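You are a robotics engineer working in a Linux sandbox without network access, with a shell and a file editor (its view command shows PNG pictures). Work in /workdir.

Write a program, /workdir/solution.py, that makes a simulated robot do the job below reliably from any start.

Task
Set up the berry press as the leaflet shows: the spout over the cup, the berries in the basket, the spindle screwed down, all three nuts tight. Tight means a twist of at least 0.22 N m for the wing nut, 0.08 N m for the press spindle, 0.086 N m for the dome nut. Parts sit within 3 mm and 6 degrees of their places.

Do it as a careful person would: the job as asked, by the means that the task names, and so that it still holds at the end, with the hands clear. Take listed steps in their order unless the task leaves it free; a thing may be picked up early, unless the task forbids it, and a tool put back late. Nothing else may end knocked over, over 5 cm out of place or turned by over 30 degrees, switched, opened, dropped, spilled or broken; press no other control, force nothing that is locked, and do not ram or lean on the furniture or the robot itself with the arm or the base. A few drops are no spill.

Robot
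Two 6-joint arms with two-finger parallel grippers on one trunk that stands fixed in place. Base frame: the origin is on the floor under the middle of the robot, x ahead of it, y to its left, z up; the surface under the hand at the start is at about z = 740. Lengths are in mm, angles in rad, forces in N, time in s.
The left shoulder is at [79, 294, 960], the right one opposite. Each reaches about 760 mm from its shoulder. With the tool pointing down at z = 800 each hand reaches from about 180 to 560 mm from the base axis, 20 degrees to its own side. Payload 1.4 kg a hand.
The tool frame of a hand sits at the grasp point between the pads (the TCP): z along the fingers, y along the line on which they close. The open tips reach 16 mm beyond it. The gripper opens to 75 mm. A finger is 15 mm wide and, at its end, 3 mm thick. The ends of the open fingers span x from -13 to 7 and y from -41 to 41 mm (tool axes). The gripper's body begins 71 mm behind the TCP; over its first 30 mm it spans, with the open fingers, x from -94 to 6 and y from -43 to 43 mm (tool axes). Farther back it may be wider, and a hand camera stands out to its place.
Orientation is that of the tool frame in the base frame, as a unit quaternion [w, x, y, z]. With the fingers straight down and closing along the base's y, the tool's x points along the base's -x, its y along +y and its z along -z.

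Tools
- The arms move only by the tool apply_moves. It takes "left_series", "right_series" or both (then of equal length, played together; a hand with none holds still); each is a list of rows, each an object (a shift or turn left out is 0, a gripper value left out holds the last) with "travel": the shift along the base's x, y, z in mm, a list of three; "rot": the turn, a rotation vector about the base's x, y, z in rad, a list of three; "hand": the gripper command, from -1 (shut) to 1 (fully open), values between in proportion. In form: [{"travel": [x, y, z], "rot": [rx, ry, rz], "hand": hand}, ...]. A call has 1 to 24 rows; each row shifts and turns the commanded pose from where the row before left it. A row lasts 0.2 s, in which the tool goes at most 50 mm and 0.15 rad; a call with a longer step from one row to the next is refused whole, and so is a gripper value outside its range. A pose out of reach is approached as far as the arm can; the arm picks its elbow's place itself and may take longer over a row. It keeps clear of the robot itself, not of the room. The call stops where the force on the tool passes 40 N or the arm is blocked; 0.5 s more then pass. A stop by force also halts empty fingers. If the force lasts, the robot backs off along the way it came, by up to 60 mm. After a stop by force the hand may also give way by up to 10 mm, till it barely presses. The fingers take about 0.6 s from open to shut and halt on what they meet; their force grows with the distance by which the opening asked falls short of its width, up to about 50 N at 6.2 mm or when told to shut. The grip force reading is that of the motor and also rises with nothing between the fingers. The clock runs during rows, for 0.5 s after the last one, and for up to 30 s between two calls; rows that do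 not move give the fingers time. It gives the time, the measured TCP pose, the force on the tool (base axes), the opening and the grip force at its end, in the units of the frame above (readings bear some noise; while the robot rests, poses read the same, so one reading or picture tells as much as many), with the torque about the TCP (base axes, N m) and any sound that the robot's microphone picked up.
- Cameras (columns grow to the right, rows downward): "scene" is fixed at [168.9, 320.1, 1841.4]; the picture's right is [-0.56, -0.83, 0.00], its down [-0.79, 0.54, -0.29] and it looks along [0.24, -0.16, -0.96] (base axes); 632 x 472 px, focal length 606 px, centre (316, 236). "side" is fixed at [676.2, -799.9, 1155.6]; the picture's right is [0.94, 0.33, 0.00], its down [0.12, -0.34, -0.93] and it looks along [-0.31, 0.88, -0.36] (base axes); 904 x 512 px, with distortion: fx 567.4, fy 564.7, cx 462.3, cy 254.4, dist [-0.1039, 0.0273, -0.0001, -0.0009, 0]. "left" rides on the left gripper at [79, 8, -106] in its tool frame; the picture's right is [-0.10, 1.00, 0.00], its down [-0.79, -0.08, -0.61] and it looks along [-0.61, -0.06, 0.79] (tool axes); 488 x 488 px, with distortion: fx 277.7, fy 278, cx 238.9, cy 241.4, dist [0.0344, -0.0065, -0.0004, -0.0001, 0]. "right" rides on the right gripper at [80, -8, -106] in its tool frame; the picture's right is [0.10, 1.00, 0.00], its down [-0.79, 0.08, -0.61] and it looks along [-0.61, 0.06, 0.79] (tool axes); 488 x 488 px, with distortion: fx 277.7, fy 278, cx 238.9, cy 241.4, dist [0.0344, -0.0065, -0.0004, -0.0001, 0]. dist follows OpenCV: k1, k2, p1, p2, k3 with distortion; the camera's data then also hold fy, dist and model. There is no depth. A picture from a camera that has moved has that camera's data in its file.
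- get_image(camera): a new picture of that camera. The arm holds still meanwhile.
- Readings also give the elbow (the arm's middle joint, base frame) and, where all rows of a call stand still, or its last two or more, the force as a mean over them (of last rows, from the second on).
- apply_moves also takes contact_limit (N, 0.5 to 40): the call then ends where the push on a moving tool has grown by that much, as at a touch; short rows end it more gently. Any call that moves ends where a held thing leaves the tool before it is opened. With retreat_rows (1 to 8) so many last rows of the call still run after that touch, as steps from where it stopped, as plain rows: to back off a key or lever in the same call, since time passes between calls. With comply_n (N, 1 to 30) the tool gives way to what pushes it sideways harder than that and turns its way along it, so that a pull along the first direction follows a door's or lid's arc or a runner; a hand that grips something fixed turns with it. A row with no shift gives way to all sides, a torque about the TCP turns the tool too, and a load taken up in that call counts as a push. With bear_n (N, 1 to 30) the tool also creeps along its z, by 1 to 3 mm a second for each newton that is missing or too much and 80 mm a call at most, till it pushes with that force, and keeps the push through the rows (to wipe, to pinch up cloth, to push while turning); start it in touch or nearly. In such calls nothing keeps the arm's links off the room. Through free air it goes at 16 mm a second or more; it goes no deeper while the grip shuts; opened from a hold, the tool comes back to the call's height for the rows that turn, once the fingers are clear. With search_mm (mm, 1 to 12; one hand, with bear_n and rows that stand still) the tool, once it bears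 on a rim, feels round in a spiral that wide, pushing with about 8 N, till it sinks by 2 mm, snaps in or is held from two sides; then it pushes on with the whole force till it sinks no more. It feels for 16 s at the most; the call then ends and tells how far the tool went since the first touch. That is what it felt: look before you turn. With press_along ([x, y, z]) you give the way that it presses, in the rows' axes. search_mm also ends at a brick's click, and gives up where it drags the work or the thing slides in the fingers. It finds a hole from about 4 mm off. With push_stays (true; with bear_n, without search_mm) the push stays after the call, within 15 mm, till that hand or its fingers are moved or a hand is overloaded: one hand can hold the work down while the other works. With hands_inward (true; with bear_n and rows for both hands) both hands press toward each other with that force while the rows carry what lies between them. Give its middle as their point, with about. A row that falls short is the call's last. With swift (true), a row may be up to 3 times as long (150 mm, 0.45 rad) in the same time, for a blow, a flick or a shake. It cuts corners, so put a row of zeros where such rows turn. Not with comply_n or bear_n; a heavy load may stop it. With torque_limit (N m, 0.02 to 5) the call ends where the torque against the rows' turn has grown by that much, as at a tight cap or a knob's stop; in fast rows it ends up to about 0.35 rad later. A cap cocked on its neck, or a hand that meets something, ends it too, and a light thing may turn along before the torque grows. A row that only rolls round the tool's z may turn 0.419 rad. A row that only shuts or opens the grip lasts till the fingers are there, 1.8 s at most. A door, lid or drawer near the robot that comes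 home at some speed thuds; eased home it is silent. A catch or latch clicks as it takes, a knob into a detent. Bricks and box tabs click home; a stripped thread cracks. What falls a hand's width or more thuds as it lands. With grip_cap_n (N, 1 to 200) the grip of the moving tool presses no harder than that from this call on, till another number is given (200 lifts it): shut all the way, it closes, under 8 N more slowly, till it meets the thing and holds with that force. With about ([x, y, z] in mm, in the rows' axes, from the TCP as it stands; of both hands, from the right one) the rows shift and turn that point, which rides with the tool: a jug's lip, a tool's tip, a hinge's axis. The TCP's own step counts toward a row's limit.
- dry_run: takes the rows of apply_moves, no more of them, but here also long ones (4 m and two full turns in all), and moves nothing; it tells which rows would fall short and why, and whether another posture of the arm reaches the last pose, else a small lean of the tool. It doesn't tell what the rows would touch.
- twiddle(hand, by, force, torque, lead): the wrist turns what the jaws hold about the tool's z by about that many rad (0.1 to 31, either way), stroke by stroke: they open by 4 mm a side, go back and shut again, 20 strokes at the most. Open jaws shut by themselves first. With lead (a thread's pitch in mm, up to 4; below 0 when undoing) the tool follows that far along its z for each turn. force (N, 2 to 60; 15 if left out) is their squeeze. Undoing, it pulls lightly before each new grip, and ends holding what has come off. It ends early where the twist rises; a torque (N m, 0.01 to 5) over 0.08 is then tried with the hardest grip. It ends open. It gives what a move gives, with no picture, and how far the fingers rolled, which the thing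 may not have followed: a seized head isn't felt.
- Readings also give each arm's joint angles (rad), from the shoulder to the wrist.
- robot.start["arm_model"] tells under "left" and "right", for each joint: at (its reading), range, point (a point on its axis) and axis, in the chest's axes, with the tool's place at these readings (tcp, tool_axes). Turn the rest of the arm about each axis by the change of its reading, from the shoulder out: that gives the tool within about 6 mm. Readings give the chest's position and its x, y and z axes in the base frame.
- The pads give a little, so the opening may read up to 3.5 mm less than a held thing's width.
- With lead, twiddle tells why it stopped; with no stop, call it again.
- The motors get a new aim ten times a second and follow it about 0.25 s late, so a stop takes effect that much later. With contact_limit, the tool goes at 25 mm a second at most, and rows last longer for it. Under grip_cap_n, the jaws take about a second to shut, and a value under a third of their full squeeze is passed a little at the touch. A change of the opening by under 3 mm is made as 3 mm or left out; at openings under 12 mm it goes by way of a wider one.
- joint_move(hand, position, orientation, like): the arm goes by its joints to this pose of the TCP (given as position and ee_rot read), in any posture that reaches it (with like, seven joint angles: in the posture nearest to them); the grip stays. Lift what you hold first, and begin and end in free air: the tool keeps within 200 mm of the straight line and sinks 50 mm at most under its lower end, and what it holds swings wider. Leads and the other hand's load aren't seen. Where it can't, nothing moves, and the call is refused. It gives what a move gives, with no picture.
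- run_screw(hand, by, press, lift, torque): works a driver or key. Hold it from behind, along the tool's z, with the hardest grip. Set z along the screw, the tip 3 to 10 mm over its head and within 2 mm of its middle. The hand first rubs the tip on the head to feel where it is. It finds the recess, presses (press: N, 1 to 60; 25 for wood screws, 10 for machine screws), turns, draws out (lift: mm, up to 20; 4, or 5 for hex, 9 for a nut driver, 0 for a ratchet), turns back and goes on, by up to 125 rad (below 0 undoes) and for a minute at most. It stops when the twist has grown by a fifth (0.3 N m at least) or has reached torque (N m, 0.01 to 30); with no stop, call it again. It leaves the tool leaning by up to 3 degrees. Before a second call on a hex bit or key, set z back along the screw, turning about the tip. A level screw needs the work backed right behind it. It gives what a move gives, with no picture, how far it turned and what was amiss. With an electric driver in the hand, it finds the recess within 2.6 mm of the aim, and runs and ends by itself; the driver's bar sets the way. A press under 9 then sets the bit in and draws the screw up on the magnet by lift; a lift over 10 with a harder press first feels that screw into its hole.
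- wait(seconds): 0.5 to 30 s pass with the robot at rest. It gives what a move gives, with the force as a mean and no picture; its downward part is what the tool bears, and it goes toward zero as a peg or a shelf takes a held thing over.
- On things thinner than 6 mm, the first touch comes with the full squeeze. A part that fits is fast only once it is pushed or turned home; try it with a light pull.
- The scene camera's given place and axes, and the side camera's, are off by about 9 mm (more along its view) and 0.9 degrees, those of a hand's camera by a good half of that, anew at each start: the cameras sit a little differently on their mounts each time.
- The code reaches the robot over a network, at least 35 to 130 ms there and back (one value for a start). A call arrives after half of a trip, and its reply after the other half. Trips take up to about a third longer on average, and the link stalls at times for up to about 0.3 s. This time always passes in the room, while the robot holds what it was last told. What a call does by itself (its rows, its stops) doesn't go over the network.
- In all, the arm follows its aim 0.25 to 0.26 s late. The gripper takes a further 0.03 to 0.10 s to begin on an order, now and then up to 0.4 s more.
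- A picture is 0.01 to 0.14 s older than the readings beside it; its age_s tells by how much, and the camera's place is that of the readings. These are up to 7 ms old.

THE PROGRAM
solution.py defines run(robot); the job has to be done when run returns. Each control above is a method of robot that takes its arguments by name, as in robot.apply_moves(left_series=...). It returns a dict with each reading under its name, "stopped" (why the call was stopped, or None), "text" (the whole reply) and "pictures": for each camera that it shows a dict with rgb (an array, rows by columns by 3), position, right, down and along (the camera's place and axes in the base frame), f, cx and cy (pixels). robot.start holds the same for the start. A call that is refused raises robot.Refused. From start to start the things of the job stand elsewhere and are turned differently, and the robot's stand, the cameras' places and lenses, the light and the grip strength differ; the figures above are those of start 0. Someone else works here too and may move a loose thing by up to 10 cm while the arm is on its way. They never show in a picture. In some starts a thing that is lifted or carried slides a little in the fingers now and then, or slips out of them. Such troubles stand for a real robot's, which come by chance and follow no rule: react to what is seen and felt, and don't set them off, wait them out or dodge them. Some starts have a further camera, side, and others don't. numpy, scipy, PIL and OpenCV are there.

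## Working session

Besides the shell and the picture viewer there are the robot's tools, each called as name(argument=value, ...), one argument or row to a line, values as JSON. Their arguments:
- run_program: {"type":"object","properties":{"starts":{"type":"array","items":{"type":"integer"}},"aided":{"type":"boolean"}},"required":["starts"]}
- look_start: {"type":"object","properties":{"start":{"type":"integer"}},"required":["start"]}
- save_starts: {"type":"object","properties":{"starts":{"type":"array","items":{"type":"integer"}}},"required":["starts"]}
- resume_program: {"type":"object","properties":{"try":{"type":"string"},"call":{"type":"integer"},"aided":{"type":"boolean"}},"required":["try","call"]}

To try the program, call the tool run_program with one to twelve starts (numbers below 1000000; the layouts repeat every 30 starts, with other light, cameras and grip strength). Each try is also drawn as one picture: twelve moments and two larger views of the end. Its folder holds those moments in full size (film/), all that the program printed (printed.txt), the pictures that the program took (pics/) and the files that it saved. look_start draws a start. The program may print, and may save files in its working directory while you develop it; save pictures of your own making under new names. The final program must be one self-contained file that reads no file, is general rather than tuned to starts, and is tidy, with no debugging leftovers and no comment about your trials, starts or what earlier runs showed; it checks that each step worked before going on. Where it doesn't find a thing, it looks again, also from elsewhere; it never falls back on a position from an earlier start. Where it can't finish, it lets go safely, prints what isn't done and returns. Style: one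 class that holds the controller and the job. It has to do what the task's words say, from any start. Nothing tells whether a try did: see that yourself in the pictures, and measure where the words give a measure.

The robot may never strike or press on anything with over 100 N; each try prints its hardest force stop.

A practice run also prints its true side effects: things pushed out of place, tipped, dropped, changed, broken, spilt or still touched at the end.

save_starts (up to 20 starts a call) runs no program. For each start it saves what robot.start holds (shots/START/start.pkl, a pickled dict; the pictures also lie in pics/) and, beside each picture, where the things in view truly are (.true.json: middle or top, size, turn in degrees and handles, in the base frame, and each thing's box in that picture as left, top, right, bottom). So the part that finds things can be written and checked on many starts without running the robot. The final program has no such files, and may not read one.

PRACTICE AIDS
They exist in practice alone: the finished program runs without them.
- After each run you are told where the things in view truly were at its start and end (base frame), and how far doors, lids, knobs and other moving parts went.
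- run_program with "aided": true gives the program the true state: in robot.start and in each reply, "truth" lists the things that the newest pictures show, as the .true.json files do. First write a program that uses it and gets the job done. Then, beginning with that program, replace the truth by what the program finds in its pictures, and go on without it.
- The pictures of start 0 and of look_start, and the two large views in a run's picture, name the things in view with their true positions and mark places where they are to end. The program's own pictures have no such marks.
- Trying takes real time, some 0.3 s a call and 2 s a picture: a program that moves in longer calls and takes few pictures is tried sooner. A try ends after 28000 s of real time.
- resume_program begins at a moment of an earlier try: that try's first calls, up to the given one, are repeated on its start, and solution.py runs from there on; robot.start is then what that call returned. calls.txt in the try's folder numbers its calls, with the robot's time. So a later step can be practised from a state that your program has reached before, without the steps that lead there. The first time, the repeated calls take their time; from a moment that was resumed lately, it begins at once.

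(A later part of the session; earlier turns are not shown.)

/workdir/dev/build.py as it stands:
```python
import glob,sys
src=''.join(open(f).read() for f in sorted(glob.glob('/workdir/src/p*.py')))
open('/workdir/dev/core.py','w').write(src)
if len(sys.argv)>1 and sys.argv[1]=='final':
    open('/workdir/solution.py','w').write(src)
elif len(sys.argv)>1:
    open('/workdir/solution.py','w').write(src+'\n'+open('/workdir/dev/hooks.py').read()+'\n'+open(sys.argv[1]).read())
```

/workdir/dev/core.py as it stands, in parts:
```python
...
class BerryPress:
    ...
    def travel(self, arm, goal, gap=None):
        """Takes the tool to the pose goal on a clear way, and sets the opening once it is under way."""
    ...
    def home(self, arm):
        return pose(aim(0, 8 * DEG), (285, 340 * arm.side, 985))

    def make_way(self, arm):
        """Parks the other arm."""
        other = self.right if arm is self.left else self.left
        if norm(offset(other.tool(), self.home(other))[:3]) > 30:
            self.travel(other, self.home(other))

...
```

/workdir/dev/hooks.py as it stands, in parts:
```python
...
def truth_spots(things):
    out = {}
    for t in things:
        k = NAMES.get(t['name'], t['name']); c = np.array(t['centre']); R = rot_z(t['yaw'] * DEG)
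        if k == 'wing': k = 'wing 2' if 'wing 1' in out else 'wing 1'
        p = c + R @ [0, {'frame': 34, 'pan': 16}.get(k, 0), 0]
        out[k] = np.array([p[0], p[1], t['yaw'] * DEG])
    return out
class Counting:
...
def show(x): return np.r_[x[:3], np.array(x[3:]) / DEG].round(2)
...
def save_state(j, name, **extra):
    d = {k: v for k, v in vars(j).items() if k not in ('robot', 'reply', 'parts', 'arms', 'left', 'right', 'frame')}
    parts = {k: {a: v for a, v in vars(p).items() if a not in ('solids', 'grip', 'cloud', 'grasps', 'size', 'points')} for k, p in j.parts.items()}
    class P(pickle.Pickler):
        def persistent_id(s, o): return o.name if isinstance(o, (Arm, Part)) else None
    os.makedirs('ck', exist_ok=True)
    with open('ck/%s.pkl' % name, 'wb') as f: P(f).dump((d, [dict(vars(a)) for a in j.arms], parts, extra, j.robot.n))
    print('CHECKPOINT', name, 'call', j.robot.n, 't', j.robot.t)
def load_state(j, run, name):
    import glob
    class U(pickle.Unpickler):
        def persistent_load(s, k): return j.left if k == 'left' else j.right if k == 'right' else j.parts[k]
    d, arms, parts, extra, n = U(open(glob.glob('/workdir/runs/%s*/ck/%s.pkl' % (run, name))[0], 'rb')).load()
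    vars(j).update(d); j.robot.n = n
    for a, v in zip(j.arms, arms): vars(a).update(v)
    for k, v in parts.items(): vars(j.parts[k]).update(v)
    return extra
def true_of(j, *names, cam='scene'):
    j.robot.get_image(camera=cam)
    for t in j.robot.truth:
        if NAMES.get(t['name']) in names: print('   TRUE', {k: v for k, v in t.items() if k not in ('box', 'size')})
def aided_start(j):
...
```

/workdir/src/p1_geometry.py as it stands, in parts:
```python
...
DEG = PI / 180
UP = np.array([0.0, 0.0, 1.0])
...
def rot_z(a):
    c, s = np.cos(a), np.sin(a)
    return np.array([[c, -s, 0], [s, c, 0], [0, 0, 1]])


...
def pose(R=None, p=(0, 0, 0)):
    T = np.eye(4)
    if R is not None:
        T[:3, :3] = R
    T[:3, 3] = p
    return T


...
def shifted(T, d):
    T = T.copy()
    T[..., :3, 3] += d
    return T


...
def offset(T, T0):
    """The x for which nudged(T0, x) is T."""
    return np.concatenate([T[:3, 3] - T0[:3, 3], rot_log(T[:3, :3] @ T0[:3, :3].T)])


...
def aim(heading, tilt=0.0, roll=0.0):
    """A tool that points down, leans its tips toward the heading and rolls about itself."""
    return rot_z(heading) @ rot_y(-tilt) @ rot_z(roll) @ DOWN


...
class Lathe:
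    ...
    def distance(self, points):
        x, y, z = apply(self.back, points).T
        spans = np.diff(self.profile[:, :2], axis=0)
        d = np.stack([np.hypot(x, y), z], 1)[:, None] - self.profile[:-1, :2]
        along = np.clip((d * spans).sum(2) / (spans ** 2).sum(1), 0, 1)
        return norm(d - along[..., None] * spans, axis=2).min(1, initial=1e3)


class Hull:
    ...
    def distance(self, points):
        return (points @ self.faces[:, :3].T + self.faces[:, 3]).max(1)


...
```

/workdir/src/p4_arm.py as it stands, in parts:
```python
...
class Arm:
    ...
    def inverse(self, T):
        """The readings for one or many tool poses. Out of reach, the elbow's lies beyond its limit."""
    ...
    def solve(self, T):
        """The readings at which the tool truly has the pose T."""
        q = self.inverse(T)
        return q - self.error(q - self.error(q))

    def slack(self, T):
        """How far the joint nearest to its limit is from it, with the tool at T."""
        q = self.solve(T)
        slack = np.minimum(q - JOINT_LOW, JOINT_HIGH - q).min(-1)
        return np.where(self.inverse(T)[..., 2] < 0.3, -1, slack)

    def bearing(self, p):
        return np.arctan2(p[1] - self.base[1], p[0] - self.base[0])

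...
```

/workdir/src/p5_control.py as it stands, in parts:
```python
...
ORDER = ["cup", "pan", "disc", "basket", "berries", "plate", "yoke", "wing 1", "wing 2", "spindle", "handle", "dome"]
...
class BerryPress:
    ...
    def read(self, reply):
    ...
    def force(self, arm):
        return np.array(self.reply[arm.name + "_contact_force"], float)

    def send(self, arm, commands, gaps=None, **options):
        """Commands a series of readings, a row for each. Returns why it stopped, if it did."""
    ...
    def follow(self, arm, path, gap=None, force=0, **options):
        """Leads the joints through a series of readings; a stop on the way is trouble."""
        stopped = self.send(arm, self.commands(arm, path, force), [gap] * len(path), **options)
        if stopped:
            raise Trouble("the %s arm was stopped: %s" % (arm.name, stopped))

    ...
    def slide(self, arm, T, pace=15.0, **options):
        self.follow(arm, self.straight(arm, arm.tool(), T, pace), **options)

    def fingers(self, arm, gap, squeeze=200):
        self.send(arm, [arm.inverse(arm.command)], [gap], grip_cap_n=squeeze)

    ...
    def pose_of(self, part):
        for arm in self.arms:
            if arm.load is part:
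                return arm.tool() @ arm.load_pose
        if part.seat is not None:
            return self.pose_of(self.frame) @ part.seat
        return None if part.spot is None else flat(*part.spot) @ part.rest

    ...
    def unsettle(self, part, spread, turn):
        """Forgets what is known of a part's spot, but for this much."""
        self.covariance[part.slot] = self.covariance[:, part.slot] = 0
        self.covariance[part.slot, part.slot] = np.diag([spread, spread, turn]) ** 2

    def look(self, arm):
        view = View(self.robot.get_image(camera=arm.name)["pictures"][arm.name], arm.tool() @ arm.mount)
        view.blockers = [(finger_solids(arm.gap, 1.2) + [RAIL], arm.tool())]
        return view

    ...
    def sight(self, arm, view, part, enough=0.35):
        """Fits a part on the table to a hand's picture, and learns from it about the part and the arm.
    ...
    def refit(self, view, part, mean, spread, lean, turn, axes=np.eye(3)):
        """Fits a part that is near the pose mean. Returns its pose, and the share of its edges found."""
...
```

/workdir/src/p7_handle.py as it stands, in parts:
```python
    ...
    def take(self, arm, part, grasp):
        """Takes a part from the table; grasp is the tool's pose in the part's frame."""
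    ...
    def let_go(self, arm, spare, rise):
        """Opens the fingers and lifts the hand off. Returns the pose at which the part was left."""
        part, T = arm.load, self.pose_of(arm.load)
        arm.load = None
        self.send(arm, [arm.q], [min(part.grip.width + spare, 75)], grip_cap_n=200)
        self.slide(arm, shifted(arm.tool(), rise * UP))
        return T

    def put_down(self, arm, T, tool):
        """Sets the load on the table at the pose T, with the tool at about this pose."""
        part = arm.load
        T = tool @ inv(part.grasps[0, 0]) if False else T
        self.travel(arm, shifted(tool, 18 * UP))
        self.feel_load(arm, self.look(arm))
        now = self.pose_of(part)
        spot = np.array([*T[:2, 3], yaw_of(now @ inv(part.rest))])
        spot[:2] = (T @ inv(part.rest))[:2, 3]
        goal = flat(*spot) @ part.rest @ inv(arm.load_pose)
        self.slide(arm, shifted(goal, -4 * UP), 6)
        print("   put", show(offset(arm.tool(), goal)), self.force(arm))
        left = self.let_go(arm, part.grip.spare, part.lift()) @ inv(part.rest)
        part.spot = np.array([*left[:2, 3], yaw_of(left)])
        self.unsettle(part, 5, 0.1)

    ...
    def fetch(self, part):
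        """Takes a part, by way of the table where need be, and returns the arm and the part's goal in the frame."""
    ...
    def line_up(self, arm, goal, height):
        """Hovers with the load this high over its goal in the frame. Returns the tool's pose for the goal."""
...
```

View /workdir/start0/pics/000_scene.png

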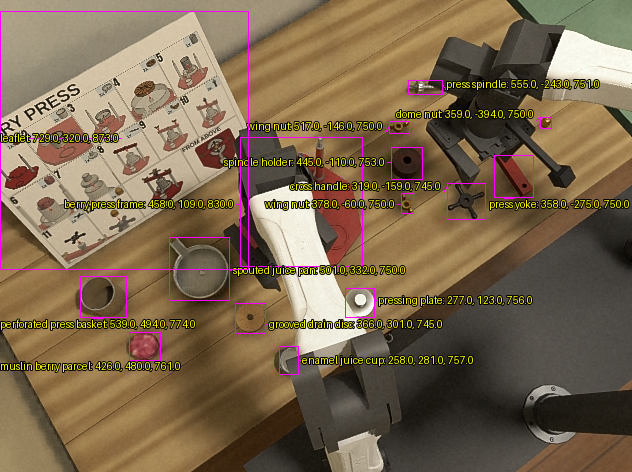

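```bash
cd /workdir && cat runs/014_start3/out.txt | cut -c1-700; echo ------; cat runs/014_start33/out.txt | cut -c1-700
```

```text
mount 0.8304487891575295 [-0.41  2.45  1.61 -0.13 -0.34  0.4 ]
mount 0.9562346403171972 [-3.96  2.7   8.11  0.31 -0.35  0.  ]
   see 0009 frame share 0.66 chi 1.3 [ 9.56  1.3   1.05  1.27 -1.85 -0.84]
[-0.68 -0.04  0.04  0.63 -1.94  0.92  0.6   0.01  0.01 -0.  ] [347.78  69.9   -0.05]
   see 0011 frame share 0.67 chi 0.8 [ 2.54  0.07  0.41  0.04 -0.42  0.12]
[-0.89 -0.02  0.01  0.72 -2.27  0.16  0.6   0.    0.    0.03] [347.74  69.99  -0.06]
   see 0013 frame share 0.66 chi 1.1 [ 0.81  1.3   0.1   0.11  0.07 -0.02]
[-0.94 -0.02  0.04  0.65 -2.36 -0.15  0.6   0.    0.   -0.02] [348.11  70.03  -0.06]
   see 0016 frame share 0.63 chi 1.2 [-0.74  2.87 -1.23  0.89  1.26 -2.86]
[ 0.65 -0.22  0.06  0.11  0.86 -2.57  0.57  0.01  0.   -0.  ] [348.85  70.85  -0.06]
   see 0018 frame share 0.65 chi 2.4 [ 1.8  -3.02 -0.58 -0.37  0.05 -0.05]
[ 0.59 -0.15 -0.03  0.01  0.65 -3.08  0.59 -0.    0.01 -0.06] [350.07  71.3   -0.05]
   see 0020 frame share 0.62 chi 0.8 [-0.2   1.82  0.08  0.16 -0.07  0.07]
[ 0.48 -0.12 -0.09  0.1   0.61 -3.29  0.59 -0.01 -0.   -0.1 ] [350.32  71.27  -0.05]
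CHECKPOINT cal call 20 t 28.2
PLAN cup left last lean 15 [ 0.86  0.73  1.62  0.58  1.43 -0.77] 28.2
   see 0023 cup share 0.68 chi 1.0 [-2.04  5.84 -2.67  0.18  0.24 -0.14]
   at grasp [0.18 0.64 1.03 0.08 0.01 0.02]
   gap 45.8 [-1.37  1.42 -2.65  0.22  0.09  0.04] [-3.2  1.5  0.9]
   see 0028 frame share 0.71 chi 1.8 [-1.3  -1.75  0.39 -0.23 -0.02  0.08]
   see 0028 cup share 0.47 chi 0.0 [ 0.08 -0.19  0.83 -0.49  0.16 -0.  ]
   line up [ 0.09 -0.2  -7.3   0.34 -0.08  0.28]
CHECKPOINT cup call 28 t 45.3
   first [-0.88  0.21  2.16 -0.32 -0.19  0.07] entry 3.5 [0.5 1.6 5.1]
   SEARCH time_s: 64.1 | left_position: [345.4, -18.9, 779.2] | left_ee_rot: [0.135, 0.724, 0.672, -0.077] | left_contact_force: [-1.1, 1.6, 5.1] | left_mean force: [-0.07, -0.16, 4.75] | left_moment: [-0.04, 0.05, -0.02] | left_finger_gap: 45.5 | left_grasp_force: 22.2 | left_joint angles: [0.855, 0.675, 0.0, 1.745, 0.443, 1.426, -0.77] | left_elbow: [181.1, 160.0, 1166.1] | right_position: [285.8, -337.7, 985.0] | right_ee_rot: [0.074, 0.033, 0.997, 0.005] | right_contact_force: [1.5, 0.0, 0.3] | right_mean force: [1.56, 0.17, 0.62] | right_moment: [-0.02, 0.0, -0.01] | right_finger_gap: 75.0 | right_grasp_force: 0.1 | right_joint ang 64.1
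    [ 0.29  2.64  1.12 -3.49 -2.45  0.11]
   second [-0.12  1.42 -0.31  0.16  0.27 -0.06] [-2.8  3.3  8.2]
   see 0034 frame share 0.69 chi 1.2 [ 0.98 -0.43  0.51 -0.18 -0.02  0.19]
   see 0034 cup share 0.45 chi 0.0 [-2.05 -1.86  1.6   0.19 -0.2   0.  ]
   SEAT [-1.95 -1.97  1.6   0.19 -0.19 -0.  ]
   TRUE {'name': 'berry press frame', 'centre': [349.0, 38.0, 830.0], 'yaw': -3.0, 'tilt': 0, 'foot_top_z': [740.0, 921.0]}
   TRUE {'name': 'enamel juice cup', 'centre': [342.0, -21.0, 772.0], 'yaw': 173.0, 'tilt': 8, 'foot_top_z': [750.0, 793.0]}
CHECKPOINT cup_done call 35 t 68.2
PLAN pan left last lean 15 [0.6  0.35 2.08 0.51 1.8  0.77] 68.2
   see 0037 pan share 0.51 chi 1.8 [-7.4  -2.88 -1.06 -0.11 -0.04 -1.93]
   see 0039 pan share 0.66 chi 7.2 [-0.46 -2.03 -2.36  0.49  0.21  0.99]
   see 0041 pan share 0.67 chi 5.5 [-0.67  0.45 -2.13  0.38  0.24  0.09]
   at grasp [-9.56 17.24 -3.97  3.13  3.37 -0.19]
   gap 4.0 [-9.27 17.45 -2.9   3.3   3.28  0.14] [-1.3  0.2  7.1]
   see 0046 frame share 0.54 chi 6.1 [-2.96 -1.2  -0.14 -0.08  0.08 -0.04]
   see 0046 pan share 0.12 chi 0.0 [-2.97 -0.74 -0.61  0.3  -0.92  0.02]
   line up [  5.07 -16.6    3.12   3.35  -0.99  -0.15]
   see 0048 frame share 0.56 chi 4.1 [-1.79 -0.99 -0.29 -0.03 -0.07 -0.03]
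   see 0048 pan share 0.15 chi 0.0 [-1.68 -0.46 -0.4   0.15 -0.36  0.01]
   line up [  6.53 -15.38   5.66   4.69  -2.07   0.43]
   see 0050 frame share 0.56 chi 2.0 [-1.18 -0.67 -0.31  0.   -0.06 -0.1 ]
   see 0050 pan share 0.15 chi 0.0 [-2.8  -0.56 -0.79  0.49 -0.75  0.29]
   line up [  9.44 -14.3    7.23   4.52  -1.73   0.33]
CHECKPOINT pan call 51 t 94.0
   first [-9.31 10.   -0.82 -6.45  3.33 -0.59] entry 6.3 [-3.3  2.  11.1]
   see 0055 frame share 0.59 chi 2.1 [ 0.16  1.48 -0.75  0.1   0.13  0.28]
   see 0055 pan share 0.12 chi 0.0 [-1.04 -0.47 -0.25  0.27 -0.02 -0.71]
   SEAT [-1.02 -0.51 -0.25  0.27 -0.01 -0.71]
   TRUE {'name': 'berry press frame', 'centre': [349.0, 38.0, 830.0], 'yaw': -3.0, 'tilt': 0, 'foot_top_z': [740.0, 921.0]}
   TRUE {'name': 'spouted juice pan', 'centre': [319.0, 65.0, 807.0], 'yaw': -31.0, 'tilt': 5, 'foot_top_z': [790.0, 824.0]}
CHECKPOINT pan_done call 56 t 98.5
PLAN disc left last lean 15 [ 0.69  0.46  1.92  0.54  1.45 -0.68] 98.5
   see 0058 disc share 0.62 chi 2.7 [-3.66 -4.97 -1.34  0.13  0.33 -0.15]
   see 0060 disc share 0.64 chi 1.4 [-1.18  0.44 -1.    0.11  0.23 -0.09]
   see 0062 disc share 0.65 chi 0.7 [-0.78  0.45 -0.7   0.07  0.15 -0.04]
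   at grasp [-8.98 16.82 -0.55 -1.77  4.49  0.13]
   gap 46.5 [-10.06  16.19  -0.77  -2.12   4.98  -0.37] [-4.3  1.9 20.6]
------
mount 0.965990970108188 [ 0.64  0.9  -7.   -0.46  0.29  0.06]
mount 0.9418293349039949 [-0.03 -5.08  3.8  -0.7   0.14  0.21]
   see 0009 frame share 0.63 chi 1.5 [17.26  3.5   1.5   1.47 -2.05 -0.35]
[-0.29 -0.13  0.21  0.56 -2.25  0.86  0.59  0.04  0.01 -0.  ] [345.51  68.2   -0.05]
   see 0011 frame share 0.65 chi 1.0 [ 2.3  -0.75 -0.18 -0.   -0.34 -0.03]
[-0.54 -0.09  0.09  0.69 -2.56  0.04  0.61  0.02 -0.01  0.01] [345.98  67.97  -0.06]
   see 0013 frame share 0.61 chi 0.5 [ 0.09  0.33 -0.19 -0.08  0.11  0.12]
[-0.51 -0.09  0.07  0.7  -2.52 -0.03  0.62  0.01 -0.01  0.01] [346.12  68.    -0.06]
   see 0016 frame share 0.65 chi 1.9 [ 1.4   4.84 -1.33  0.85  1.25 -2.95]
[ 0.63 -0.35  0.21  0.07  0.72 -2.98  0.56  0.04  0.   -0.  ] [348.28  70.72  -0.05]
   see 0018 frame share 0.66 chi 1.8 [ 1.62 -2.37 -0.09 -0.24  0.06 -0.08]
[ 0.6  -0.27  0.15 -0.03  0.56 -3.41  0.57  0.02  0.01 -0.04] [349.34  71.07  -0.05]
   see 0020 frame share 0.63 chi 3.0 [-1.24  1.96 -0.37  0.07 -0.16  0.13]
[ 0.43 -0.27  0.08  0.09  0.49 -3.56  0.57  0.02 -0.01 -0.1 ] [349.35  70.93  -0.05]
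CHECKPOINT cal call 20 t 28.6
PLAN cup left last lean 15 [ 0.86  0.73  1.62  0.58  1.43 -0.76] 28.6
   see 0023 cup share 0.71 chi 0.9 [-5.1  -3.21 -2.34  0.11  0.28 -0.04]
   at grasp [ 0.02 -1.11  1.83 -0.09 -0.1   0.1 ]
   gap 45.5 [-2.14  0.07 -3.64  0.21  0.18  0.12] [-4.4  2.2  0.3]
   see 0028 frame share 0.68 chi 3.8 [-1.68 -2.79  0.21 -0.4  -0.03  0.02]
   see 0028 cup share 0.49 chi 0.0 [-0.38  0.7   1.2  -0.11  0.57  0.  ]
   line up [-0.49 -1.98 -7.73 -0.11 -0.44  0.14]
CHECKPOINT cup call 28 t 45.9
   first [-0.35  0.42  2.47  0.12 -0.05 -0.17] entry 3.5 [0.5 0.2 4.9]
   SEARCH time_s: 64.8 | left_position: [345.8, -20.6, 779.2] | left_ee_rot: [0.124, 0.717, 0.682, -0.071] | left_contact_force: [0.0, -0.1, 4.3] | left_mean force: [-0.15, 0.38, 4.85] | left_moment: [0.03, 0.13, -0.06] | left_finger_gap: 45.5 | left_grasp_force: 22.5 | left_joint angles: [0.862, 0.698, 0.0, 1.703, 0.483, 1.443, -0.742] | left_elbow: [183.0, 156.1, 1161.9] | right_position: [285.9, -338.8, 985.5] | right_ee_rot: [0.075, 0.034, 0.997, 0.005] | right_contact_force: [1.3, 0.4, 1.4] | right_mean force: [1.59, 0.18, 0.66] | right_moment: [-0.06, 0.03, -0.03] | right_finger_gap: 75.0 | right_grasp_force: 0.1 | right_joint ang 64.8
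    [ 0.61  2.67  2.54 -1.69 -1.36  1.  ]
   second [ 0.32  1.12  1.47  0.51  0.12 -0.67] [-1.9  3.   8.9]
   see 0034 frame share 0.67 chi 1.1 [ 0.54 -1.49  0.48 -0.31 -0.08 -0.01]
   see 0034 cup share 0.45 chi 0.0 [-2.03 -1.41  1.25  0.2  -0.01 -0.  ]
   SEAT [-1.95 -1.52  1.24  0.2  -0.   -0.  ]
   TRUE {'name': 'berry press frame', 'centre': [349.0, 38.0, 830.0], 'yaw': -3.0, 'tilt': 0, 'foot_top_z': [740.0, 921.0]}
   TRUE {'name': 'enamel juice cup', 'centre': [342.0, -20.0, 771.0], 'yaw': 159.0, 'tilt': 5, 'foot_top_z': [751.0, 791.0]}
CHECKPOINT cup_done call 35 t 68.8
PLAN pan left last lean 15 [0.61 0.35 2.08 0.51 1.8  0.78] 68.8
   see 0037 pan share 0.42 chi 2.8 [-5.97 11.51 -0.77 -0.24  0.07 -2.08]
   at grasp [-8.06  7.31 -5.44  1.77  2.02 -0.79]
   gap 4.4 [-5.57  8.66 -4.93  2.    1.49 -1.14] [-3.3 -1.1  5.8]
   see 0042 frame share 0.58 chi 1.8 [-1.25  0.04 -0.39 -0.05 -0.04  0.13]
   see 0042 pan share 0.14 chi 0.0 [-2.   -0.07 -1.41  0.26  0.45 -0.04]
   line up [ 7.86 -7.37  9.18  1.08 -2.35  1.17]
   see 0044 frame share 0.60 chi 3.3 [-1.01 -0.88 -0.03  0.01 -0.19 -0.05]
   see 0044 pan share 0.26 chi 0.0 [-3.9  -0.82 -1.16  0.32 -1.1   0.1 ]
   line up [11.92 -6.28 11.82  2.39 -1.2   1.36]
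   see 0046 frame share 0.60 chi 1.8 [-0.53 -0.04 -0.2   0.   -0.18  0.1 ]
   see 0046 pan share 0.52 chi 0.0 [-2.68  0.03  0.03 -1.59 -0.    0.08]
   line up [13.73 -6.39 14.3   4.32 -3.11  1.69]
CHECKPOINT pan call 47 t 90.5
   first [-12.74   5.08   0.03  -3.26   3.48  -2.15] entry 6.3 [-3.7  3.8 12.1]
   see 0051 frame share 0.60 chi 0.6 [-0.16  0.49 -0.39 -0.03  0.15  0.06]
   see 0051 pan share 0.17 chi 0.0 [-1.75 -1.95  0.21 -0.27 -0.05  0.98]
   SEAT [-1.66 -2.03  0.21 -0.27 -0.06  0.98]
   TRUE {'name': 'berry press frame', 'centre': [349.0, 38.0, 830.0], 'yaw': -3.0, 'tilt': 0, 'foot_top_z': [740.0, 921.0]}
   TRUE {'name': 'spouted juice pan', 'centre': [326.0, 63.0, 807.0], 'yaw': -15.0, 'tilt': 5, 'foot_top_z': [790.0, 823.0]}
CHECKPOINT pan_done call 52 t 95.0
PLAN disc left last lean 15 [ 0.7   0.46  1.92  0.54  1.45 -0.66] 95.0
   see 0054 disc share 0.62 chi 2.7 [-0.6  -4.58 -1.33  0.15  0.35 -0.19]
   see 0056 disc share 0.64 chi 2.0 [-1.36 -0.54 -1.2   0.15  0.28 -0.21]
   at grasp [-5.94  8.78 -1.31 -0.02  2.69 -0.73]
   gap 49.9 [-4.67 11.19 -1.41  0.63  2.37 -0.67] [-3.   1.8 16. ]
   see 0061 frame share 0.58 chi 1.5 [-0.08 -1.13 -0.17 -0.2   0.11 -0.2 ]
   see 0061 disc share 0.66 chi 0.0 [-0.14  0.7  -1.09 -0.5  -0.13  0.  ]
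   line up [ 5.03 -9.83  5.29 -1.36 -1.55  0.55]
   see 0063 frame share 0.58 chi 0.9 [ 0.43 -0.82 -0.11 -0.11 -0.02 -0.17]
   see 0063 disc share 0.65 chi 0.0 [ 0.11 -0.55 -0.57 -0.38 -0.   -0.  ]
   line up [ 4.76 -8.66  5.71 -1.27 -1.37  0.69]
   see 0065 frame share 0.58 chi 0.5 [ 0.41 -0.61  0.04 -0.12  0.03 -0.04]
   see 0065 disc share 0.64 chi 0.0 [ 0.06 -0.48 -0.37 -0.33 -0.06 -0.  ]
   line up [ 4.37 -6.85  6.1  -1.   -1.1   0.79]
CHECKPOINT disc call 66 t 112.7
   first [-4.36  5.68  8.6   1.15  1.29 -0.8 ] entry 6.8 [-0.9  1.2 15.6]
   SEARCH time_s: 130.8 | left_position: [344.5, 84.2, 826.3] | left_ee_rot: [0.076, 0.636, 0.766, -0.05] | left_contact_force: [0.6, -0.9, 4.7] | left_mean force: [0.02, 0.32, 5.41] | left_moment: [-0.04, 0.1, -0.08] | left_finger_gap: 49.9 | left_grasp_force: 59.6 | left_joint angles: [0.681, 0.452, 0.0, 1.883, 0.653, 1.47, -0.696] | left_elbow: [165.0, 214.8, 1197.0] | right_position: [285.6, -338.8, 985.5] | right_ee_rot: [0.076, 0.034, 0.997, 0.005] | right_contact_force: [0.4, -0.2, 0.1] | right_mean force: [0.72, 0.05, 0.25] | right_moment: [-0.01, 0.05, -0.05] | right_finger_gap: 75.0 | right_grasp_force: 0.0 | right_joint angle 130.8
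    [-3.    8.97  8.91  0.03  1.47 -0.02]
   second [-4.57  6.55  8.21  0.85  1.06  0.52] [-3.2  3.2 15.1]
   see 0072 frame share 0.66 chi 1.4 [ 0.79  0.73  0.52  0.08 -0.02 -0.03]
   see 0072 disc share 0.32 chi 0.0 [ 1.51  0.22 -0.53 -0.14  0.2   0.  ]
   SEAT [ 1.5   0.29 -0.53 -0.15  0.19 -0.  ]
   TRUE {'name': 'berry press frame', 'centre': [349.0, 38.0, 830.0], 'yaw': -3.0, 'tilt': 0, 'foot_top_z': [740.0, 921.0]}
   TRUE {'name': 'grooved drain disc', 'centre': [350.0, 79.0, 808.0], 'yaw': 96.0, 'tilt': 16, 'foot_top_z': [795.0, 822.0]}
CHECKPOINT disc_done call 73 t 135.5
PLAN basket left last lean 15 [0.7  0.38 1.88 0.62 1.71 0.36] 135.5
   see 0075 basket share 0.55 chi 1.3 [-4.51  2.46 -0.4   0.18  0.18 -0.38]
   !! call 76 apply_moves stopped: stopped in row 7 (left hand): the force on the tool passed its limit at 46 N (the readings are from after the stop); the commanded pose is now the measured one
```

```bash
cd /workdir && ls runs/014_start3 runs/014_start3/ov runs/014_start3/film; cat runs/014_start3/calls.txt | head -70 | cut -c1-200; cat dev/sheet.py
```

```text
runs/014_start3:
calls.txt
ck
film
film.png
fits
out.txt
ov
pics
printed.txt
solution.py

runs/014_start3/film:
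00_0s.png
01_7s.png
02_19s.png
03_25s.png
04_32s.png
05_45s.png
06_64s.png
07_81s.png
08_88s.png
09_94s.png
10_107s.png
11_111s.png

runs/014_start3/ov:
0009.jpg
0011.jpg
0013.jpg
0016.jpg
0018.jpg
0020.jpg
0023.jpg
0028.jpg
0034.jpg
0037.jpg
0039.jpg
0041.jpg
0046.jpg
0048.jpg
0050.jpg
0055.jpg
0058.jpg
0060.jpg
0062.jpg
1 1.2 s apply_moves
2 1.3 s get_image
3 2.4 s apply_moves
4 3.5 s apply_moves
5 3.5 s get_image
6 4.5 s apply_moves
7 6.5 s apply_moves
8 9.5 s apply_moves
9 9.5 s get_image
10 12.9 s apply_moves
11 13.0 s get_image
12 15.7 s apply_moves
13 15.8 s get_image
14 18.7 s apply_moves
15 22.0 s apply_moves
16 22.1 s get_image
17 25.4 s apply_moves
18 25.5 s get_image
19 28.2 s apply_moves
20 28.3 s get_image
21 32.0 s apply_moves
22 36.1 s apply_moves
23 36.2 s get_image
24 39.0 s apply_moves
25 40.7 s apply_moves
26 42.1 s apply_moves
27 45.3 s apply_moves
28 45.4 s get_image
29 47.3 s apply_moves
30 64.1 s apply_moves
31 65.2 s apply_moves
32 66.5 s apply_moves
33 68.2 s apply_moves
34 68.3 s get_image
35 68.5 s get_image
36 74.1 s apply_moves
37 74.2 s get_image
38 75.9 s apply_moves
39 75.9 s get_image
40 77.7 s apply_moves
41 77.8 s get_image
42 80.7 s apply_moves
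43 81.7 s apply_moves
44 83.0 s apply_moves
45 87.9 s apply_moves
46 87.9 s get_image
47 89.8 s apply_moves
48 89.9 s get_image
49 91.8 s apply_moves
50 91.8 s get_image
51 94.0 s apply_moves
52 95.5 s apply_moves
53 96.8 s apply_moves
54 98.5 s apply_moves
55 98.6 s get_image
56 98.8 s get_image
57 101.1 s apply_moves
58 101.2 s get_image
59 102.7 s apply_moves
60 102.7 s get_image
61 104.2 s apply_moves
62 104.2 s get_image
63 106.9 s apply_moves
64 108.5 s apply_moves
65 109.5 s apply_moves
66 111.2 s apply_moves
import pickle,cv2,numpy as np,sys
def sheet(items,out,cols=4,crop=(40,330,110,370),sc=1.8):
    ims=[]
    for it in items:
        im=it[:,:,::-1] if isinstance(it,np.ndarray) else it[2]['pictures'][it[1]]['rgb'][:,:,::-1]
        if crop: im=im[crop[0]:crop[1],crop[2]:crop[3]]
        ims.append(cv2.resize(im,None,fx=sc,fy=sc,interpolation=cv2.INTER_CUBIC))
    while len(ims)%cols: ims.append(np.zeros_like(ims[0]))
    cv2.imwrite(out,np.vstack([np.hstack(ims[i:i+cols]) for i in range(0,len(ims),cols)]))
```

```bash
cd /workdir && cat > dev/ovs.py <<'EOF'
import sys,cv2,numpy as np,glob
# usage: ovs.py run tags... [crop=y0,y1,x0,x1] [cols=n] [sc=]
a=sys.argv[1:]; o=dict(x.split('=') for x in a if '=' in x); a=[x for x in a if '=' not in x]
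run=glob.glob('/workdir/runs/%s*'%a[0])[0]; crop=eval(o.get('crop','0,976,0,976')); cols=int(o.get('cols',2)); sc=float(o.get('sc',1))
ims=[]
for t in a[1:]:
    if t[0]=='r':
        im=cv2.imread(sorted(glob.glob(run+'/pics/%03d_*.png'%int(t[1:])))[0]); im=cv2.resize(im,None,fx=2,fy=2,interpolation=cv2.INTER_CUBIC)
    else: im=cv2.imread(run+'/ov/%04d.jpg'%int(t))
    im=cv2.resize(im[crop[0]:crop[1],crop[2]:crop[3]],None,fx=sc,fy=sc,interpolation=cv2.INTER_AREA if sc<1 else cv2.INTER_CUBIC)
    cv2.putText(im,t,(5,20),0,0.7,(255,255,255),2); ims.append(im)
while len(ims)%cols: ims.append(np.zeros_like(ims[0]))
cv2.imwrite('/workdir/tmp/a.jpg',np.vstack([np.hstack(ims[i:i+cols]) for i in range(0,len(ims),cols)]),[1,88])
EOF
python3 dev/ovs.py 014_start3 28 34 crop=0,760,100,860; ls runs/014_start3/pics | head -20
```

```text
000_left.json
000_left.png
000_right.json
000_right.png
000_scene.json
000_scene.png
000_side.json
000_side.png
002_left.json
002_left.png
005_right.json
005_right.png
010_left.json
010_left.png
013_left.json
013_left.png
015_left.json
015_left.png
019_right.json
019_right.png
```

View /workdir/tmp/a.jpg

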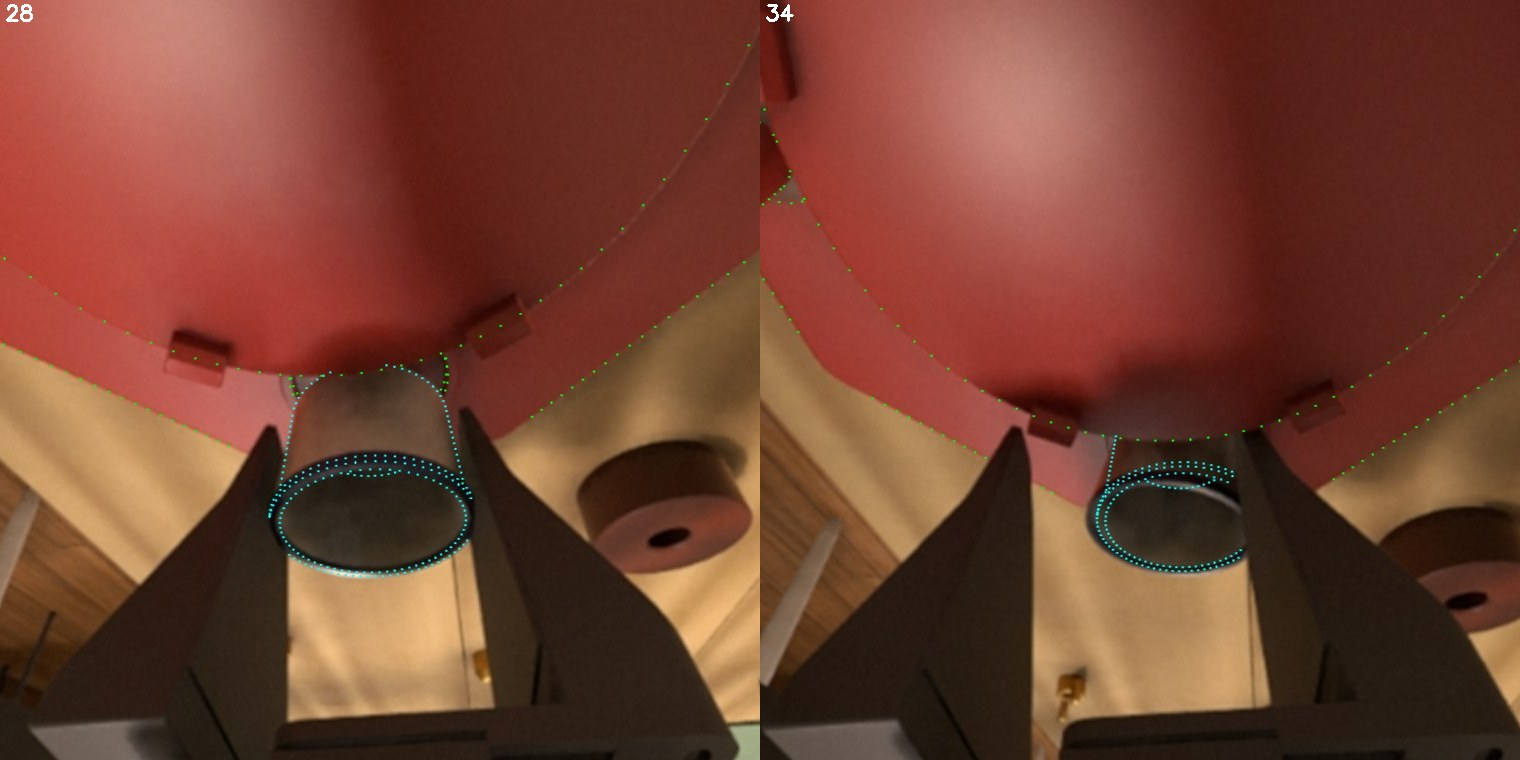

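```bash
cd /workdir
python3 - <<'EOF'
import re
s=open('src/p5_control.py').read()
s=s.replace("""        self.send(arm, [arm.inverse(arm.command)], [gap], grip_cap_n=squeeze)""","""        self.send(arm, [arm.q], [gap], grip_cap_n=squeeze)""")
open('src/p5_control.py','w').write(s)
s=open('src/p7_handle.py').read()
s=s.replace("        T = tool @ inv(part.grasps[0, 0]) if False else T\n","")
open('src/p7_handle.py','w').write(s)
EOF
cat > dev/t_a.py <<'EOF'
def calibrate(j):
    F = j.frame
    for arm in j.arms:
        j.make_way(arm); p = j.pose_of(F)[:3, 3]; b = arm.bearing(p)
        for r, t, h in ((60, 15, 0), (90, 15, 45), (90, 15, -45)):
            d = min(arm.distance(p) - r, 390)
            T = pose(aim(b + h * DEG, t * DEG), arm.base + d * rot_z(b)[:, 0] + 15 * UP)
            if arm.slack(T) < 0.02: print('no reach'); continue
            j.travel(arm, T); j.sight(arm, j.look(arm), F)
        print(arm.errors / DEG, F.spot)
def peck(j, arm, tool, entry, d, deep=7):
    goal = shifted(tool, (*d, 0)); now = arm.tool()
    up = [arm.solve(shifted(now, (entry + 4 - offset(now, tool)[2]) * UP))] if offset(now, tool)[2] < entry + 3 else []
    path = up + [arm.solve(shifted(goal, (entry + h) * UP)) for h in (9, 6, 3, 1, -1, -deep / 2 - 0.5, -deep)]
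    j.follow(arm, path)
    x = offset(arm.tool(), tool); print('   peck', d, show(x), 'below entry %.1f' % (entry - x[2]), j.force(arm))
    return entry - x[2], x[:2]
def run(robot):
    robot = Counting(robot); j = BerryPress(robot); aided_start(j); F = j.frame
    calibrate(j)
    save_state(j, 'cal')
    for name in ORDER[:7]:
        part = j.parts[name]
        arm, goal, entry = j.fetch(part)
        tool = j.line_up(arm, goal, entry + 6)
        save_state(j, name, goal=goal, entry=entry, tool=tool, arm=arm)
        if name == 'berries':
            j.slide(arm, shifted(tool, (entry - 24) * UP), 4.5); print('   first', show(offset(arm.tool(), tool)), 'entry', entry, j.force(arm))
        else:
            res = [peck(j, arm, tool, entry, d) for d in [(0, 0), (1.5, 0), (-1.5, 0), (0, 1.5), (0, -1.5), (3, 0), (-3, 0), (0, 3), (0, -3)]]
            best = max(r[0] for r in res); c = np.mean([r[1] for r in res if r[0] > best - 1.2], 0)
            for k in range(12):
                dz, xy = peck(j, arm, tool, entry, (c + np.random.normal(0, 0.15 * k, 2)).round(1))
                if dz > min(4.5, best - 1) and (dz > 4.5 or entry < 5): break
            j.slide(arm, shifted(tool, (*xy, -6)), 6); print('   second', show(offset(arm.tool(), tool)), j.force(arm))
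        j.let_go(arm, 9, 45); part.seat = goal
        view = j.look(arm); frame = j.sight(arm, view, F, 0.25); frame = j.pose_of(F) if frame is None else frame
        T, share = j.refit(view, part, frame @ goal, (1.5, 1.5, 1), 0.015, 0.02 if part.grip.turns < 24 else 0.001)
        part.seat = inv(frame) @ T; print('   SEAT', show(offset(part.seat, goal))); true_of(j, name, 'frame', cam=arm.name)
        save_state(j, name + '_done')
EOF
python3 dev/build.py dev/t_a.py
```

```text
(no output)
```

run_program(
  starts=[3,33],
  aided=true,
)

```text
start 3: the program crashed; ended at 36 s after 23 calls; force stops 0; side effects: none; picture: runs/015_start3/film.png
truly, at the start (base frame, mm): berry press frame middle [349.0, 38.0, 830.0], turned -3.0 degrees; enamel juice cup middle [533.0, 85.0, 757.0], turned -149.0 degrees; spouted juice pan middle [486.0, 301.0, 750.0], turned -91.0 degrees; grooved drain disc middle [346.0, 197.0, 745.0], turned 151.0 degrees; perforated press basket middle [282.0, 436.0, 774.0], turned -135.0 degrees; muslin berry parcel middle [468.0, 419.0, 761.0], turned -73.0 degrees; pressing plate middle [450.0, -276.0, 756.0], turned 24.0 degrees; press yoke middle [547.0, -153.0, 750.0], turned 107.0 degrees; cross handle middle [637.0, 37.0, 745.0], turned 99.0 degrees; wing nut middle [590.0, -360.0, 750.0], turned 31.0 degrees; wing nut middle [252.0, -229.0, 750.0], turned -120.0 degrees; press spindle middle [680.0, -113.0, 751.0], turned 18.0 degrees; dome nut middle [378.0, -286.0, 750.0], turned 36.0 degrees; spindle holder middle [445.0, -110.0, 753.0], turned -90.0 degrees; leaflet middle [723.0, 338.0, 873.0], turned -89.0 degrees
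truly, at the end (base frame, mm): berry press frame middle [349.0, 38.0, 830.0], turned -3.0 degrees; enamel juice cup middle [528.0, -5.0, 757.0], turned -152.0 degrees; spouted juice pan middle [486.0, 301.0, 750.0], turned -91.0 degrees; grooved drain disc middle [346.0, 197.0, 745.0], turned 151.0 degrees; perforated press basket middle [282.0, 436.0, 774.0], turned -135.0 degrees; muslin berry parcel middle [468.0, 419.0, 761.0], turned -73.0 degrees; pressing plate middle [450.0, -276.0, 756.0], turned 24.0 degrees; press yoke middle [547.0, -153.0, 750.0], turned 107.0 degrees; cross handle middle [637.0, 37.0, 745.0], turned 99.0 degrees; wing nut middle [590.0, -360.0, 750.0], turned 31.0 degrees; wing nut middle [252.0, -229.0, 750.0], turned -120.0 degrees; press spindle middle [680.0, -113.0, 751.0], turned 18.0 degrees; dome nut middle [378.0, -286.0, 750.0], turned 36.0 degrees; spindle holder middle [445.0, -110.0, 753.0], turned -90.0 degrees; leaflet middle [723.0, 338.0, 873.0], turned -89.0 degrees
Traceback (most recent call last):
  File "solution.py", line 1192, in run
    arm, goal, entry = j.fetch(part)
                       ~~~~~~~^^^^^^
  File "solution.py", line 1072, in fetch
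    self.take(arm, part, grasp)
    ~~~~~~~~~^^^^^^^^^^^^^^^^^^
  File "solution.py", line 995, in take
    raise Trouble("the %s is not where it was" % part.name)
<run_path>.Trouble: the cup is not where it was

start 33: the program crashed; ended at 44 s after 27 calls; force stops 0; side effects: none; picture: runs/015_start33/film.png
truly, at the start (base frame, mm): berry press frame middle [349.0, 38.0, 830.0], turned -3.0 degrees; enamel juice cup middle [533.0, 85.0, 757.0], turned -149.0 degrees; spouted juice pan middle [486.0, 301.0, 750.0], turned -91.0 degrees; grooved drain disc middle [346.0, 197.0, 745.0], turned 151.0 degrees; perforated press basket middle [282.0, 436.0, 774.0], turned -135.0 degrees; muslin berry parcel middle [468.0, 419.0, 761.0], turned -73.0 degrees; pressing plate middle [450.0, -276.0, 756.0], turned 24.0 degrees; press yoke middle [547.0, -153.0, 750.0], turned 107.0 degrees; cross handle middle [637.0, 37.0, 745.0], turned 99.0 degrees; wing nut middle [590.0, -360.0, 750.0], turned 31.0 degrees; wing nut middle [252.0, -229.0, 750.0], turned -120.0 degrees; press spindle middle [680.0, -113.0, 751.0], turned 18.0 degrees; dome nut middle [378.0, -286.0, 750.0], turned 36.0 degrees; spindle holder middle [445.0, -110.0, 753.0], turned -90.0 degrees; leaflet middle [723.0, 338.0, 873.0], turned -89.0 degrees
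truly, at the end (base frame, mm): berry press frame middle [349.0, 38.0, 830.0], turned -3.0 degrees; enamel juice cup middle [533.0, 85.0, 757.0], turned -149.0 degrees; spouted juice pan middle [486.0, 301.0, 750.0], turned -91.0 degrees; grooved drain disc middle [346.0, 197.0, 745.0], turned 151.0 degrees; perforated press basket middle [282.0, 436.0, 774.0], turned -135.0 degrees; muslin berry parcel middle [468.0, 419.0, 761.0], turned -73.0 degrees; pressing plate middle [450.0, -276.0, 756.0], turned 24.0 degrees; press yoke middle [547.0, -153.0, 750.0], turned 107.0 degrees; cross handle middle [637.0, 37.0, 745.0], turned 99.0 degrees; wing nut middle [590.0, -360.0, 750.0], turned 31.0 degrees; wing nut middle [252.0, -229.0, 750.0], turned -120.0 degrees; press spindle middle [680.0, -113.0, 751.0], turned 18.0 degrees; dome nut middle [378.0, -286.0, 750.0], turned 36.0 degrees; spindle holder middle [445.0, -110.0, 753.0], turned -90.0 degrees; leaflet middle [723.0, 338.0, 873.0], turned -89.0 degrees
Traceback (most recent call last):
  File "solution.py", line 1192, in run
    arm, goal, entry = j.fetch(part)
                       ~~~~~~~^^^^^^
  File "solution.py", line 1072, in fetch
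    self.take(arm, part, grasp)
    ~~~~~~~~~^^^^^^^^^^^^^^^^^^
  File "solution.py", line 1007, in take
    raise Trouble("the fingers missed the " + part.name)
<run_path>.Trouble: the fingers missed the cup
```

```bash
cd /workdir && tail -n 6 runs/015_start3/out.txt | cut -c1-300; echo; tail -n 6 runs/015_start33/out.txt | cut -c1-300; cat runs/015_start33/printed.txt | head -30; tail -n 8 runs/015_start33/calls.txt
```

```text
   see 0018 frame share 0.65 chi 2.0 [ 1.62 -2.44 -0.3  -0.27  0.11 -0.16]
   see 0020 frame share 0.63 chi 2.2 [-0.76  2.46  0.15  0.2  -0.14  0.21]
[ 0.48 -0.13 -0.1   0.15  0.6  -3.3   0.59 -0.02 -0.01 -0.1 ] [349.88  71.24  -0.05]
CHECKPOINT cal call 20 t 27.9
PLAN cup left last lean 15 [ 0.86  0.73  1.63  0.58  1.43 -0.77] 27.9
   see 0023 cup share 0.13 chi 6.3 [24.4   2.44  3.21 -0.13 -0.32  0.04]

[ 0.43 -0.17 -0.06  0.21  0.51 -3.45  0.58 -0.01 -0.   -0.06] [349.74  70.9   -0.05]
CHECKPOINT cal call 20 t 28.7
PLAN cup left last lean 15 [ 0.86  0.73  1.62  0.58  1.43 -0.77] 28.7
   see 0023 cup share 0.69 chi 0.6 [ 1.61 -1.86 -2.47  0.15  0.16 -0.21]
   at grasp [-0.87 -1.71  1.55 -0.18 -0.24  0.08]
   gap 52.0 [-0.77 -1.41  2.04 -0.06 -0.27  0.1 ] [ 4. -2.  0.]
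Traceback (most recent call last):
  File "solution.py", line 1192, in run
    arm, goal, entry = j.fetch(part)
                       ~~~~~~~^^^^^^
  File "solution.py", line 1072, in fetch
    self.take(arm, part, grasp)
    ~~~~~~~~~^^^^^^^^^^^^^^^^^^
  File "solution.py", line 1007, in take
    raise Trouble("the fingers missed the " + part.name)
<run_path>.Trouble: the fingers missed the cup
20 28.8 s get_image
21 32.4 s apply_moves
22 37.0 s apply_moves
23 37.1 s get_image
24 39.8 s apply_moves
25 40.6 s apply_moves
26 41.9 s apply_moves
27 43.7 s apply_moves
```

```bash
cd /workdir && python3 - <<'EOF'
s=open('src/p5_control.py').read()
s=s.replace("""        self.send(arm, [arm.q], [gap], grip_cap_n=squeeze)""","""        self.send(arm, [arm.q, arm.q], [None, gap], grip_cap_n=squeeze)""")
open('src/p5_control.py','w').write(s)
s=open('src/p7_handle.py').read()
s=s.replace("""        self.send(arm, [arm.q], [min(part.grip.width + spare, 75)], grip_cap_n=200)
""","""        self.fingers(arm, min(part.grip.width + spare, 75))
""")
s=s.replace("""            self.take(arm, part, grasp)
""","""            try:
                self.take(arm, part, grasp)
            except Trouble as trouble:
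                print(trouble)
                self.find_again(part)
                continue
""")
open('src/p7_handle.py','w').write(s)
open('dev/hooks.py','a').write('''def _find_again(j, part):
    for a in j.arms: j.travel(a, j.home(a))
    j.robot.get_image(camera='scene')
    c = [s for k, s in truth_spots(j.robot.truth).items() if k.split()[0] == part.kind]
    if c: part.spot = min(c, key=lambda s: norm(s[:2] - part.spot[:2])); print('   MOVED', part.name, part.spot)
    j.unsettle(part, 8, 0.1)
if not hasattr(BerryPress, 'find_again'): BerryPress.find_again = _find_again
''')
EOF
python3 dev/build.py dev/t_a.py
```

```text
(no output)
```

run_program(
  starts=[3,33],
  aided=true,
)

```text
start 3: the program crashed; ended at 296 s after 173 calls; force stops 0; side effects: none; picture: runs/016_start3/film.png
truly, at the start (base frame, mm): berry press frame middle [349.0, 38.0, 830.0], turned -3.0 degrees; enamel juice cup middle [533.0, 85.0, 757.0], turned -149.0 degrees; spouted juice pan middle [486.0, 301.0, 750.0], turned -91.0 degrees; grooved drain disc middle [346.0, 197.0, 745.0], turned 151.0 degrees; perforated press basket middle [282.0, 436.0, 774.0], turned -135.0 degrees; muslin berry parcel middle [468.0, 419.0, 761.0], turned -73.0 degrees; pressing plate middle [450.0, -276.0, 756.0], turned 24.0 degrees; press yoke middle [547.0, -153.0, 750.0], turned 107.0 degrees; cross handle middle [637.0, 37.0, 745.0], turned 99.0 degrees; wing nut middle [590.0, -360.0, 750.0], turned 31.0 degrees; wing nut middle [252.0, -229.0, 750.0], turned -120.0 degrees; press spindle middle [680.0, -113.0, 751.0], turned 18.0 degrees; dome nut middle [378.0, -286.0, 750.0], turned 36.0 degrees; spindle holder middle [445.0, -110.0, 753.0], turned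 -90.0 degrees; leaflet middle [723.0, 338.0, 873.0], turned -89.0 degrees
truly, at the end (base frame, mm): berry press frame middle [349.0, 38.0, 830.0], turned -3.0 degrees; enamel juice cup middle [347.0, -20.0, 769.0], turned 149.0 degrees; spouted juice pan middle [349.0, 57.0, 802.0], turned -2.0 degrees; grooved drain disc middle [349.0, 73.0, 801.0], turned 135.0 degrees; perforated press basket middle [349.0, 73.0, 830.0], turned 171.0 degrees; muslin berry parcel middle [468.0, 419.0, 761.0], turned -73.0 degrees; pressing plate middle [450.0, -276.0, 756.0], turned 24.0 degrees; press yoke middle [547.0, -153.0, 750.0], turned 107.0 degrees; cross handle middle [637.0, 37.0, 745.0], turned 99.0 degrees; wing nut middle [590.0, -360.0, 750.0], turned 31.0 degrees; wing nut middle [252.0, -229.0, 750.0], turned -120.0 degrees; press spindle middle [680.0, -113.0, 751.0], turned 18.0 degrees; dome nut middle [378.0, -286.0, 750.0], turned 36.0 degrees; spindle holder middle [445.0, -110.0, 753.0], turned -90.0 degrees
Traceback (most recent call last):
  File "solution.py", line 1204, in run
    arm, goal, entry = j.fetch(part)
                       ~~~~~~~^^^^^^
  File "solution.py", line 1081, in fetch
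    raise Trouble("the %s could not be brought to the frame" % part.name)
<run_path>.Trouble: the berries could not be brought to the frame

start 33: the program crashed; ended at 271 s after 155 calls; force stops 0; side effects: none; picture: runs/016_start33/film.png
truly, at the start (base frame, mm): berry press frame middle [349.0, 38.0, 830.0], turned -3.0 degrees; enamel juice cup middle [533.0, 85.0, 757.0], turned -149.0 degrees; spouted juice pan middle [486.0, 301.0, 750.0], turned -91.0 degrees; grooved drain disc middle [346.0, 197.0, 745.0], turned 151.0 degrees; perforated press basket middle [282.0, 436.0, 774.0], turned -135.0 degrees; muslin berry parcel middle [468.0, 419.0, 761.0], turned -73.0 degrees; pressing plate middle [450.0, -276.0, 756.0], turned 24.0 degrees; press yoke middle [547.0, -153.0, 750.0], turned 107.0 degrees; cross handle middle [637.0, 37.0, 745.0], turned 99.0 degrees; wing nut middle [590.0, -360.0, 750.0], turned 31.0 degrees; wing nut middle [252.0, -229.0, 750.0], turned -120.0 degrees; press spindle middle [680.0, -113.0, 751.0], turned 18.0 degrees; dome nut middle [378.0, -286.0, 750.0], turned 36.0 degrees; spindle holder middle [445.0, -110.0, 753.0], turned -90.0 degrees; leaflet middle [723.0, 338.0, 873.0], turned -89.0 degrees
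truly, at the end (base frame, mm): berry press frame middle [349.0, 38.0, 830.0], turned -3.0 degrees; enamel juice cup middle [347.0, -22.0, 769.0], turned 148.0 degrees; spouted juice pan middle [349.0, 57.0, 802.0], turned -2.0 degrees; grooved drain disc middle [349.0, 74.0, 801.0], turned 136.0 degrees; perforated press basket middle [349.0, 74.0, 830.0], turned 174.0 degrees; muslin berry parcel middle [468.0, 419.0, 761.0], turned -73.0 degrees; pressing plate middle [450.0, -276.0, 756.0], turned 24.0 degrees; press yoke middle [547.0, -153.0, 750.0], turned 107.0 degrees; cross handle middle [637.0, 37.0, 745.0], turned 99.0 degrees; wing nut middle [590.0, -360.0, 750.0], turned 31.0 degrees; wing nut middle [252.0, -229.0, 750.0], turned -120.0 degrees; press spindle middle [680.0, -113.0, 751.0], turned 18.0 degrees; dome nut middle [378.0, -286.0, 750.0], turned 36.0 degrees; spindle holder middle [445.0, -110.0, 753.0], turned -90.0 degrees
Traceback (most recent call last):
  File "solution.py", line 1204, in run
    arm, goal, entry = j.fetch(part)
                       ~~~~~~~^^^^^^
  File "solution.py", line 1081, in fetch
    raise Trouble("the %s could not be brought to the frame" % part.name)
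<run_path>.Trouble: the berries could not be brought to the frame
```

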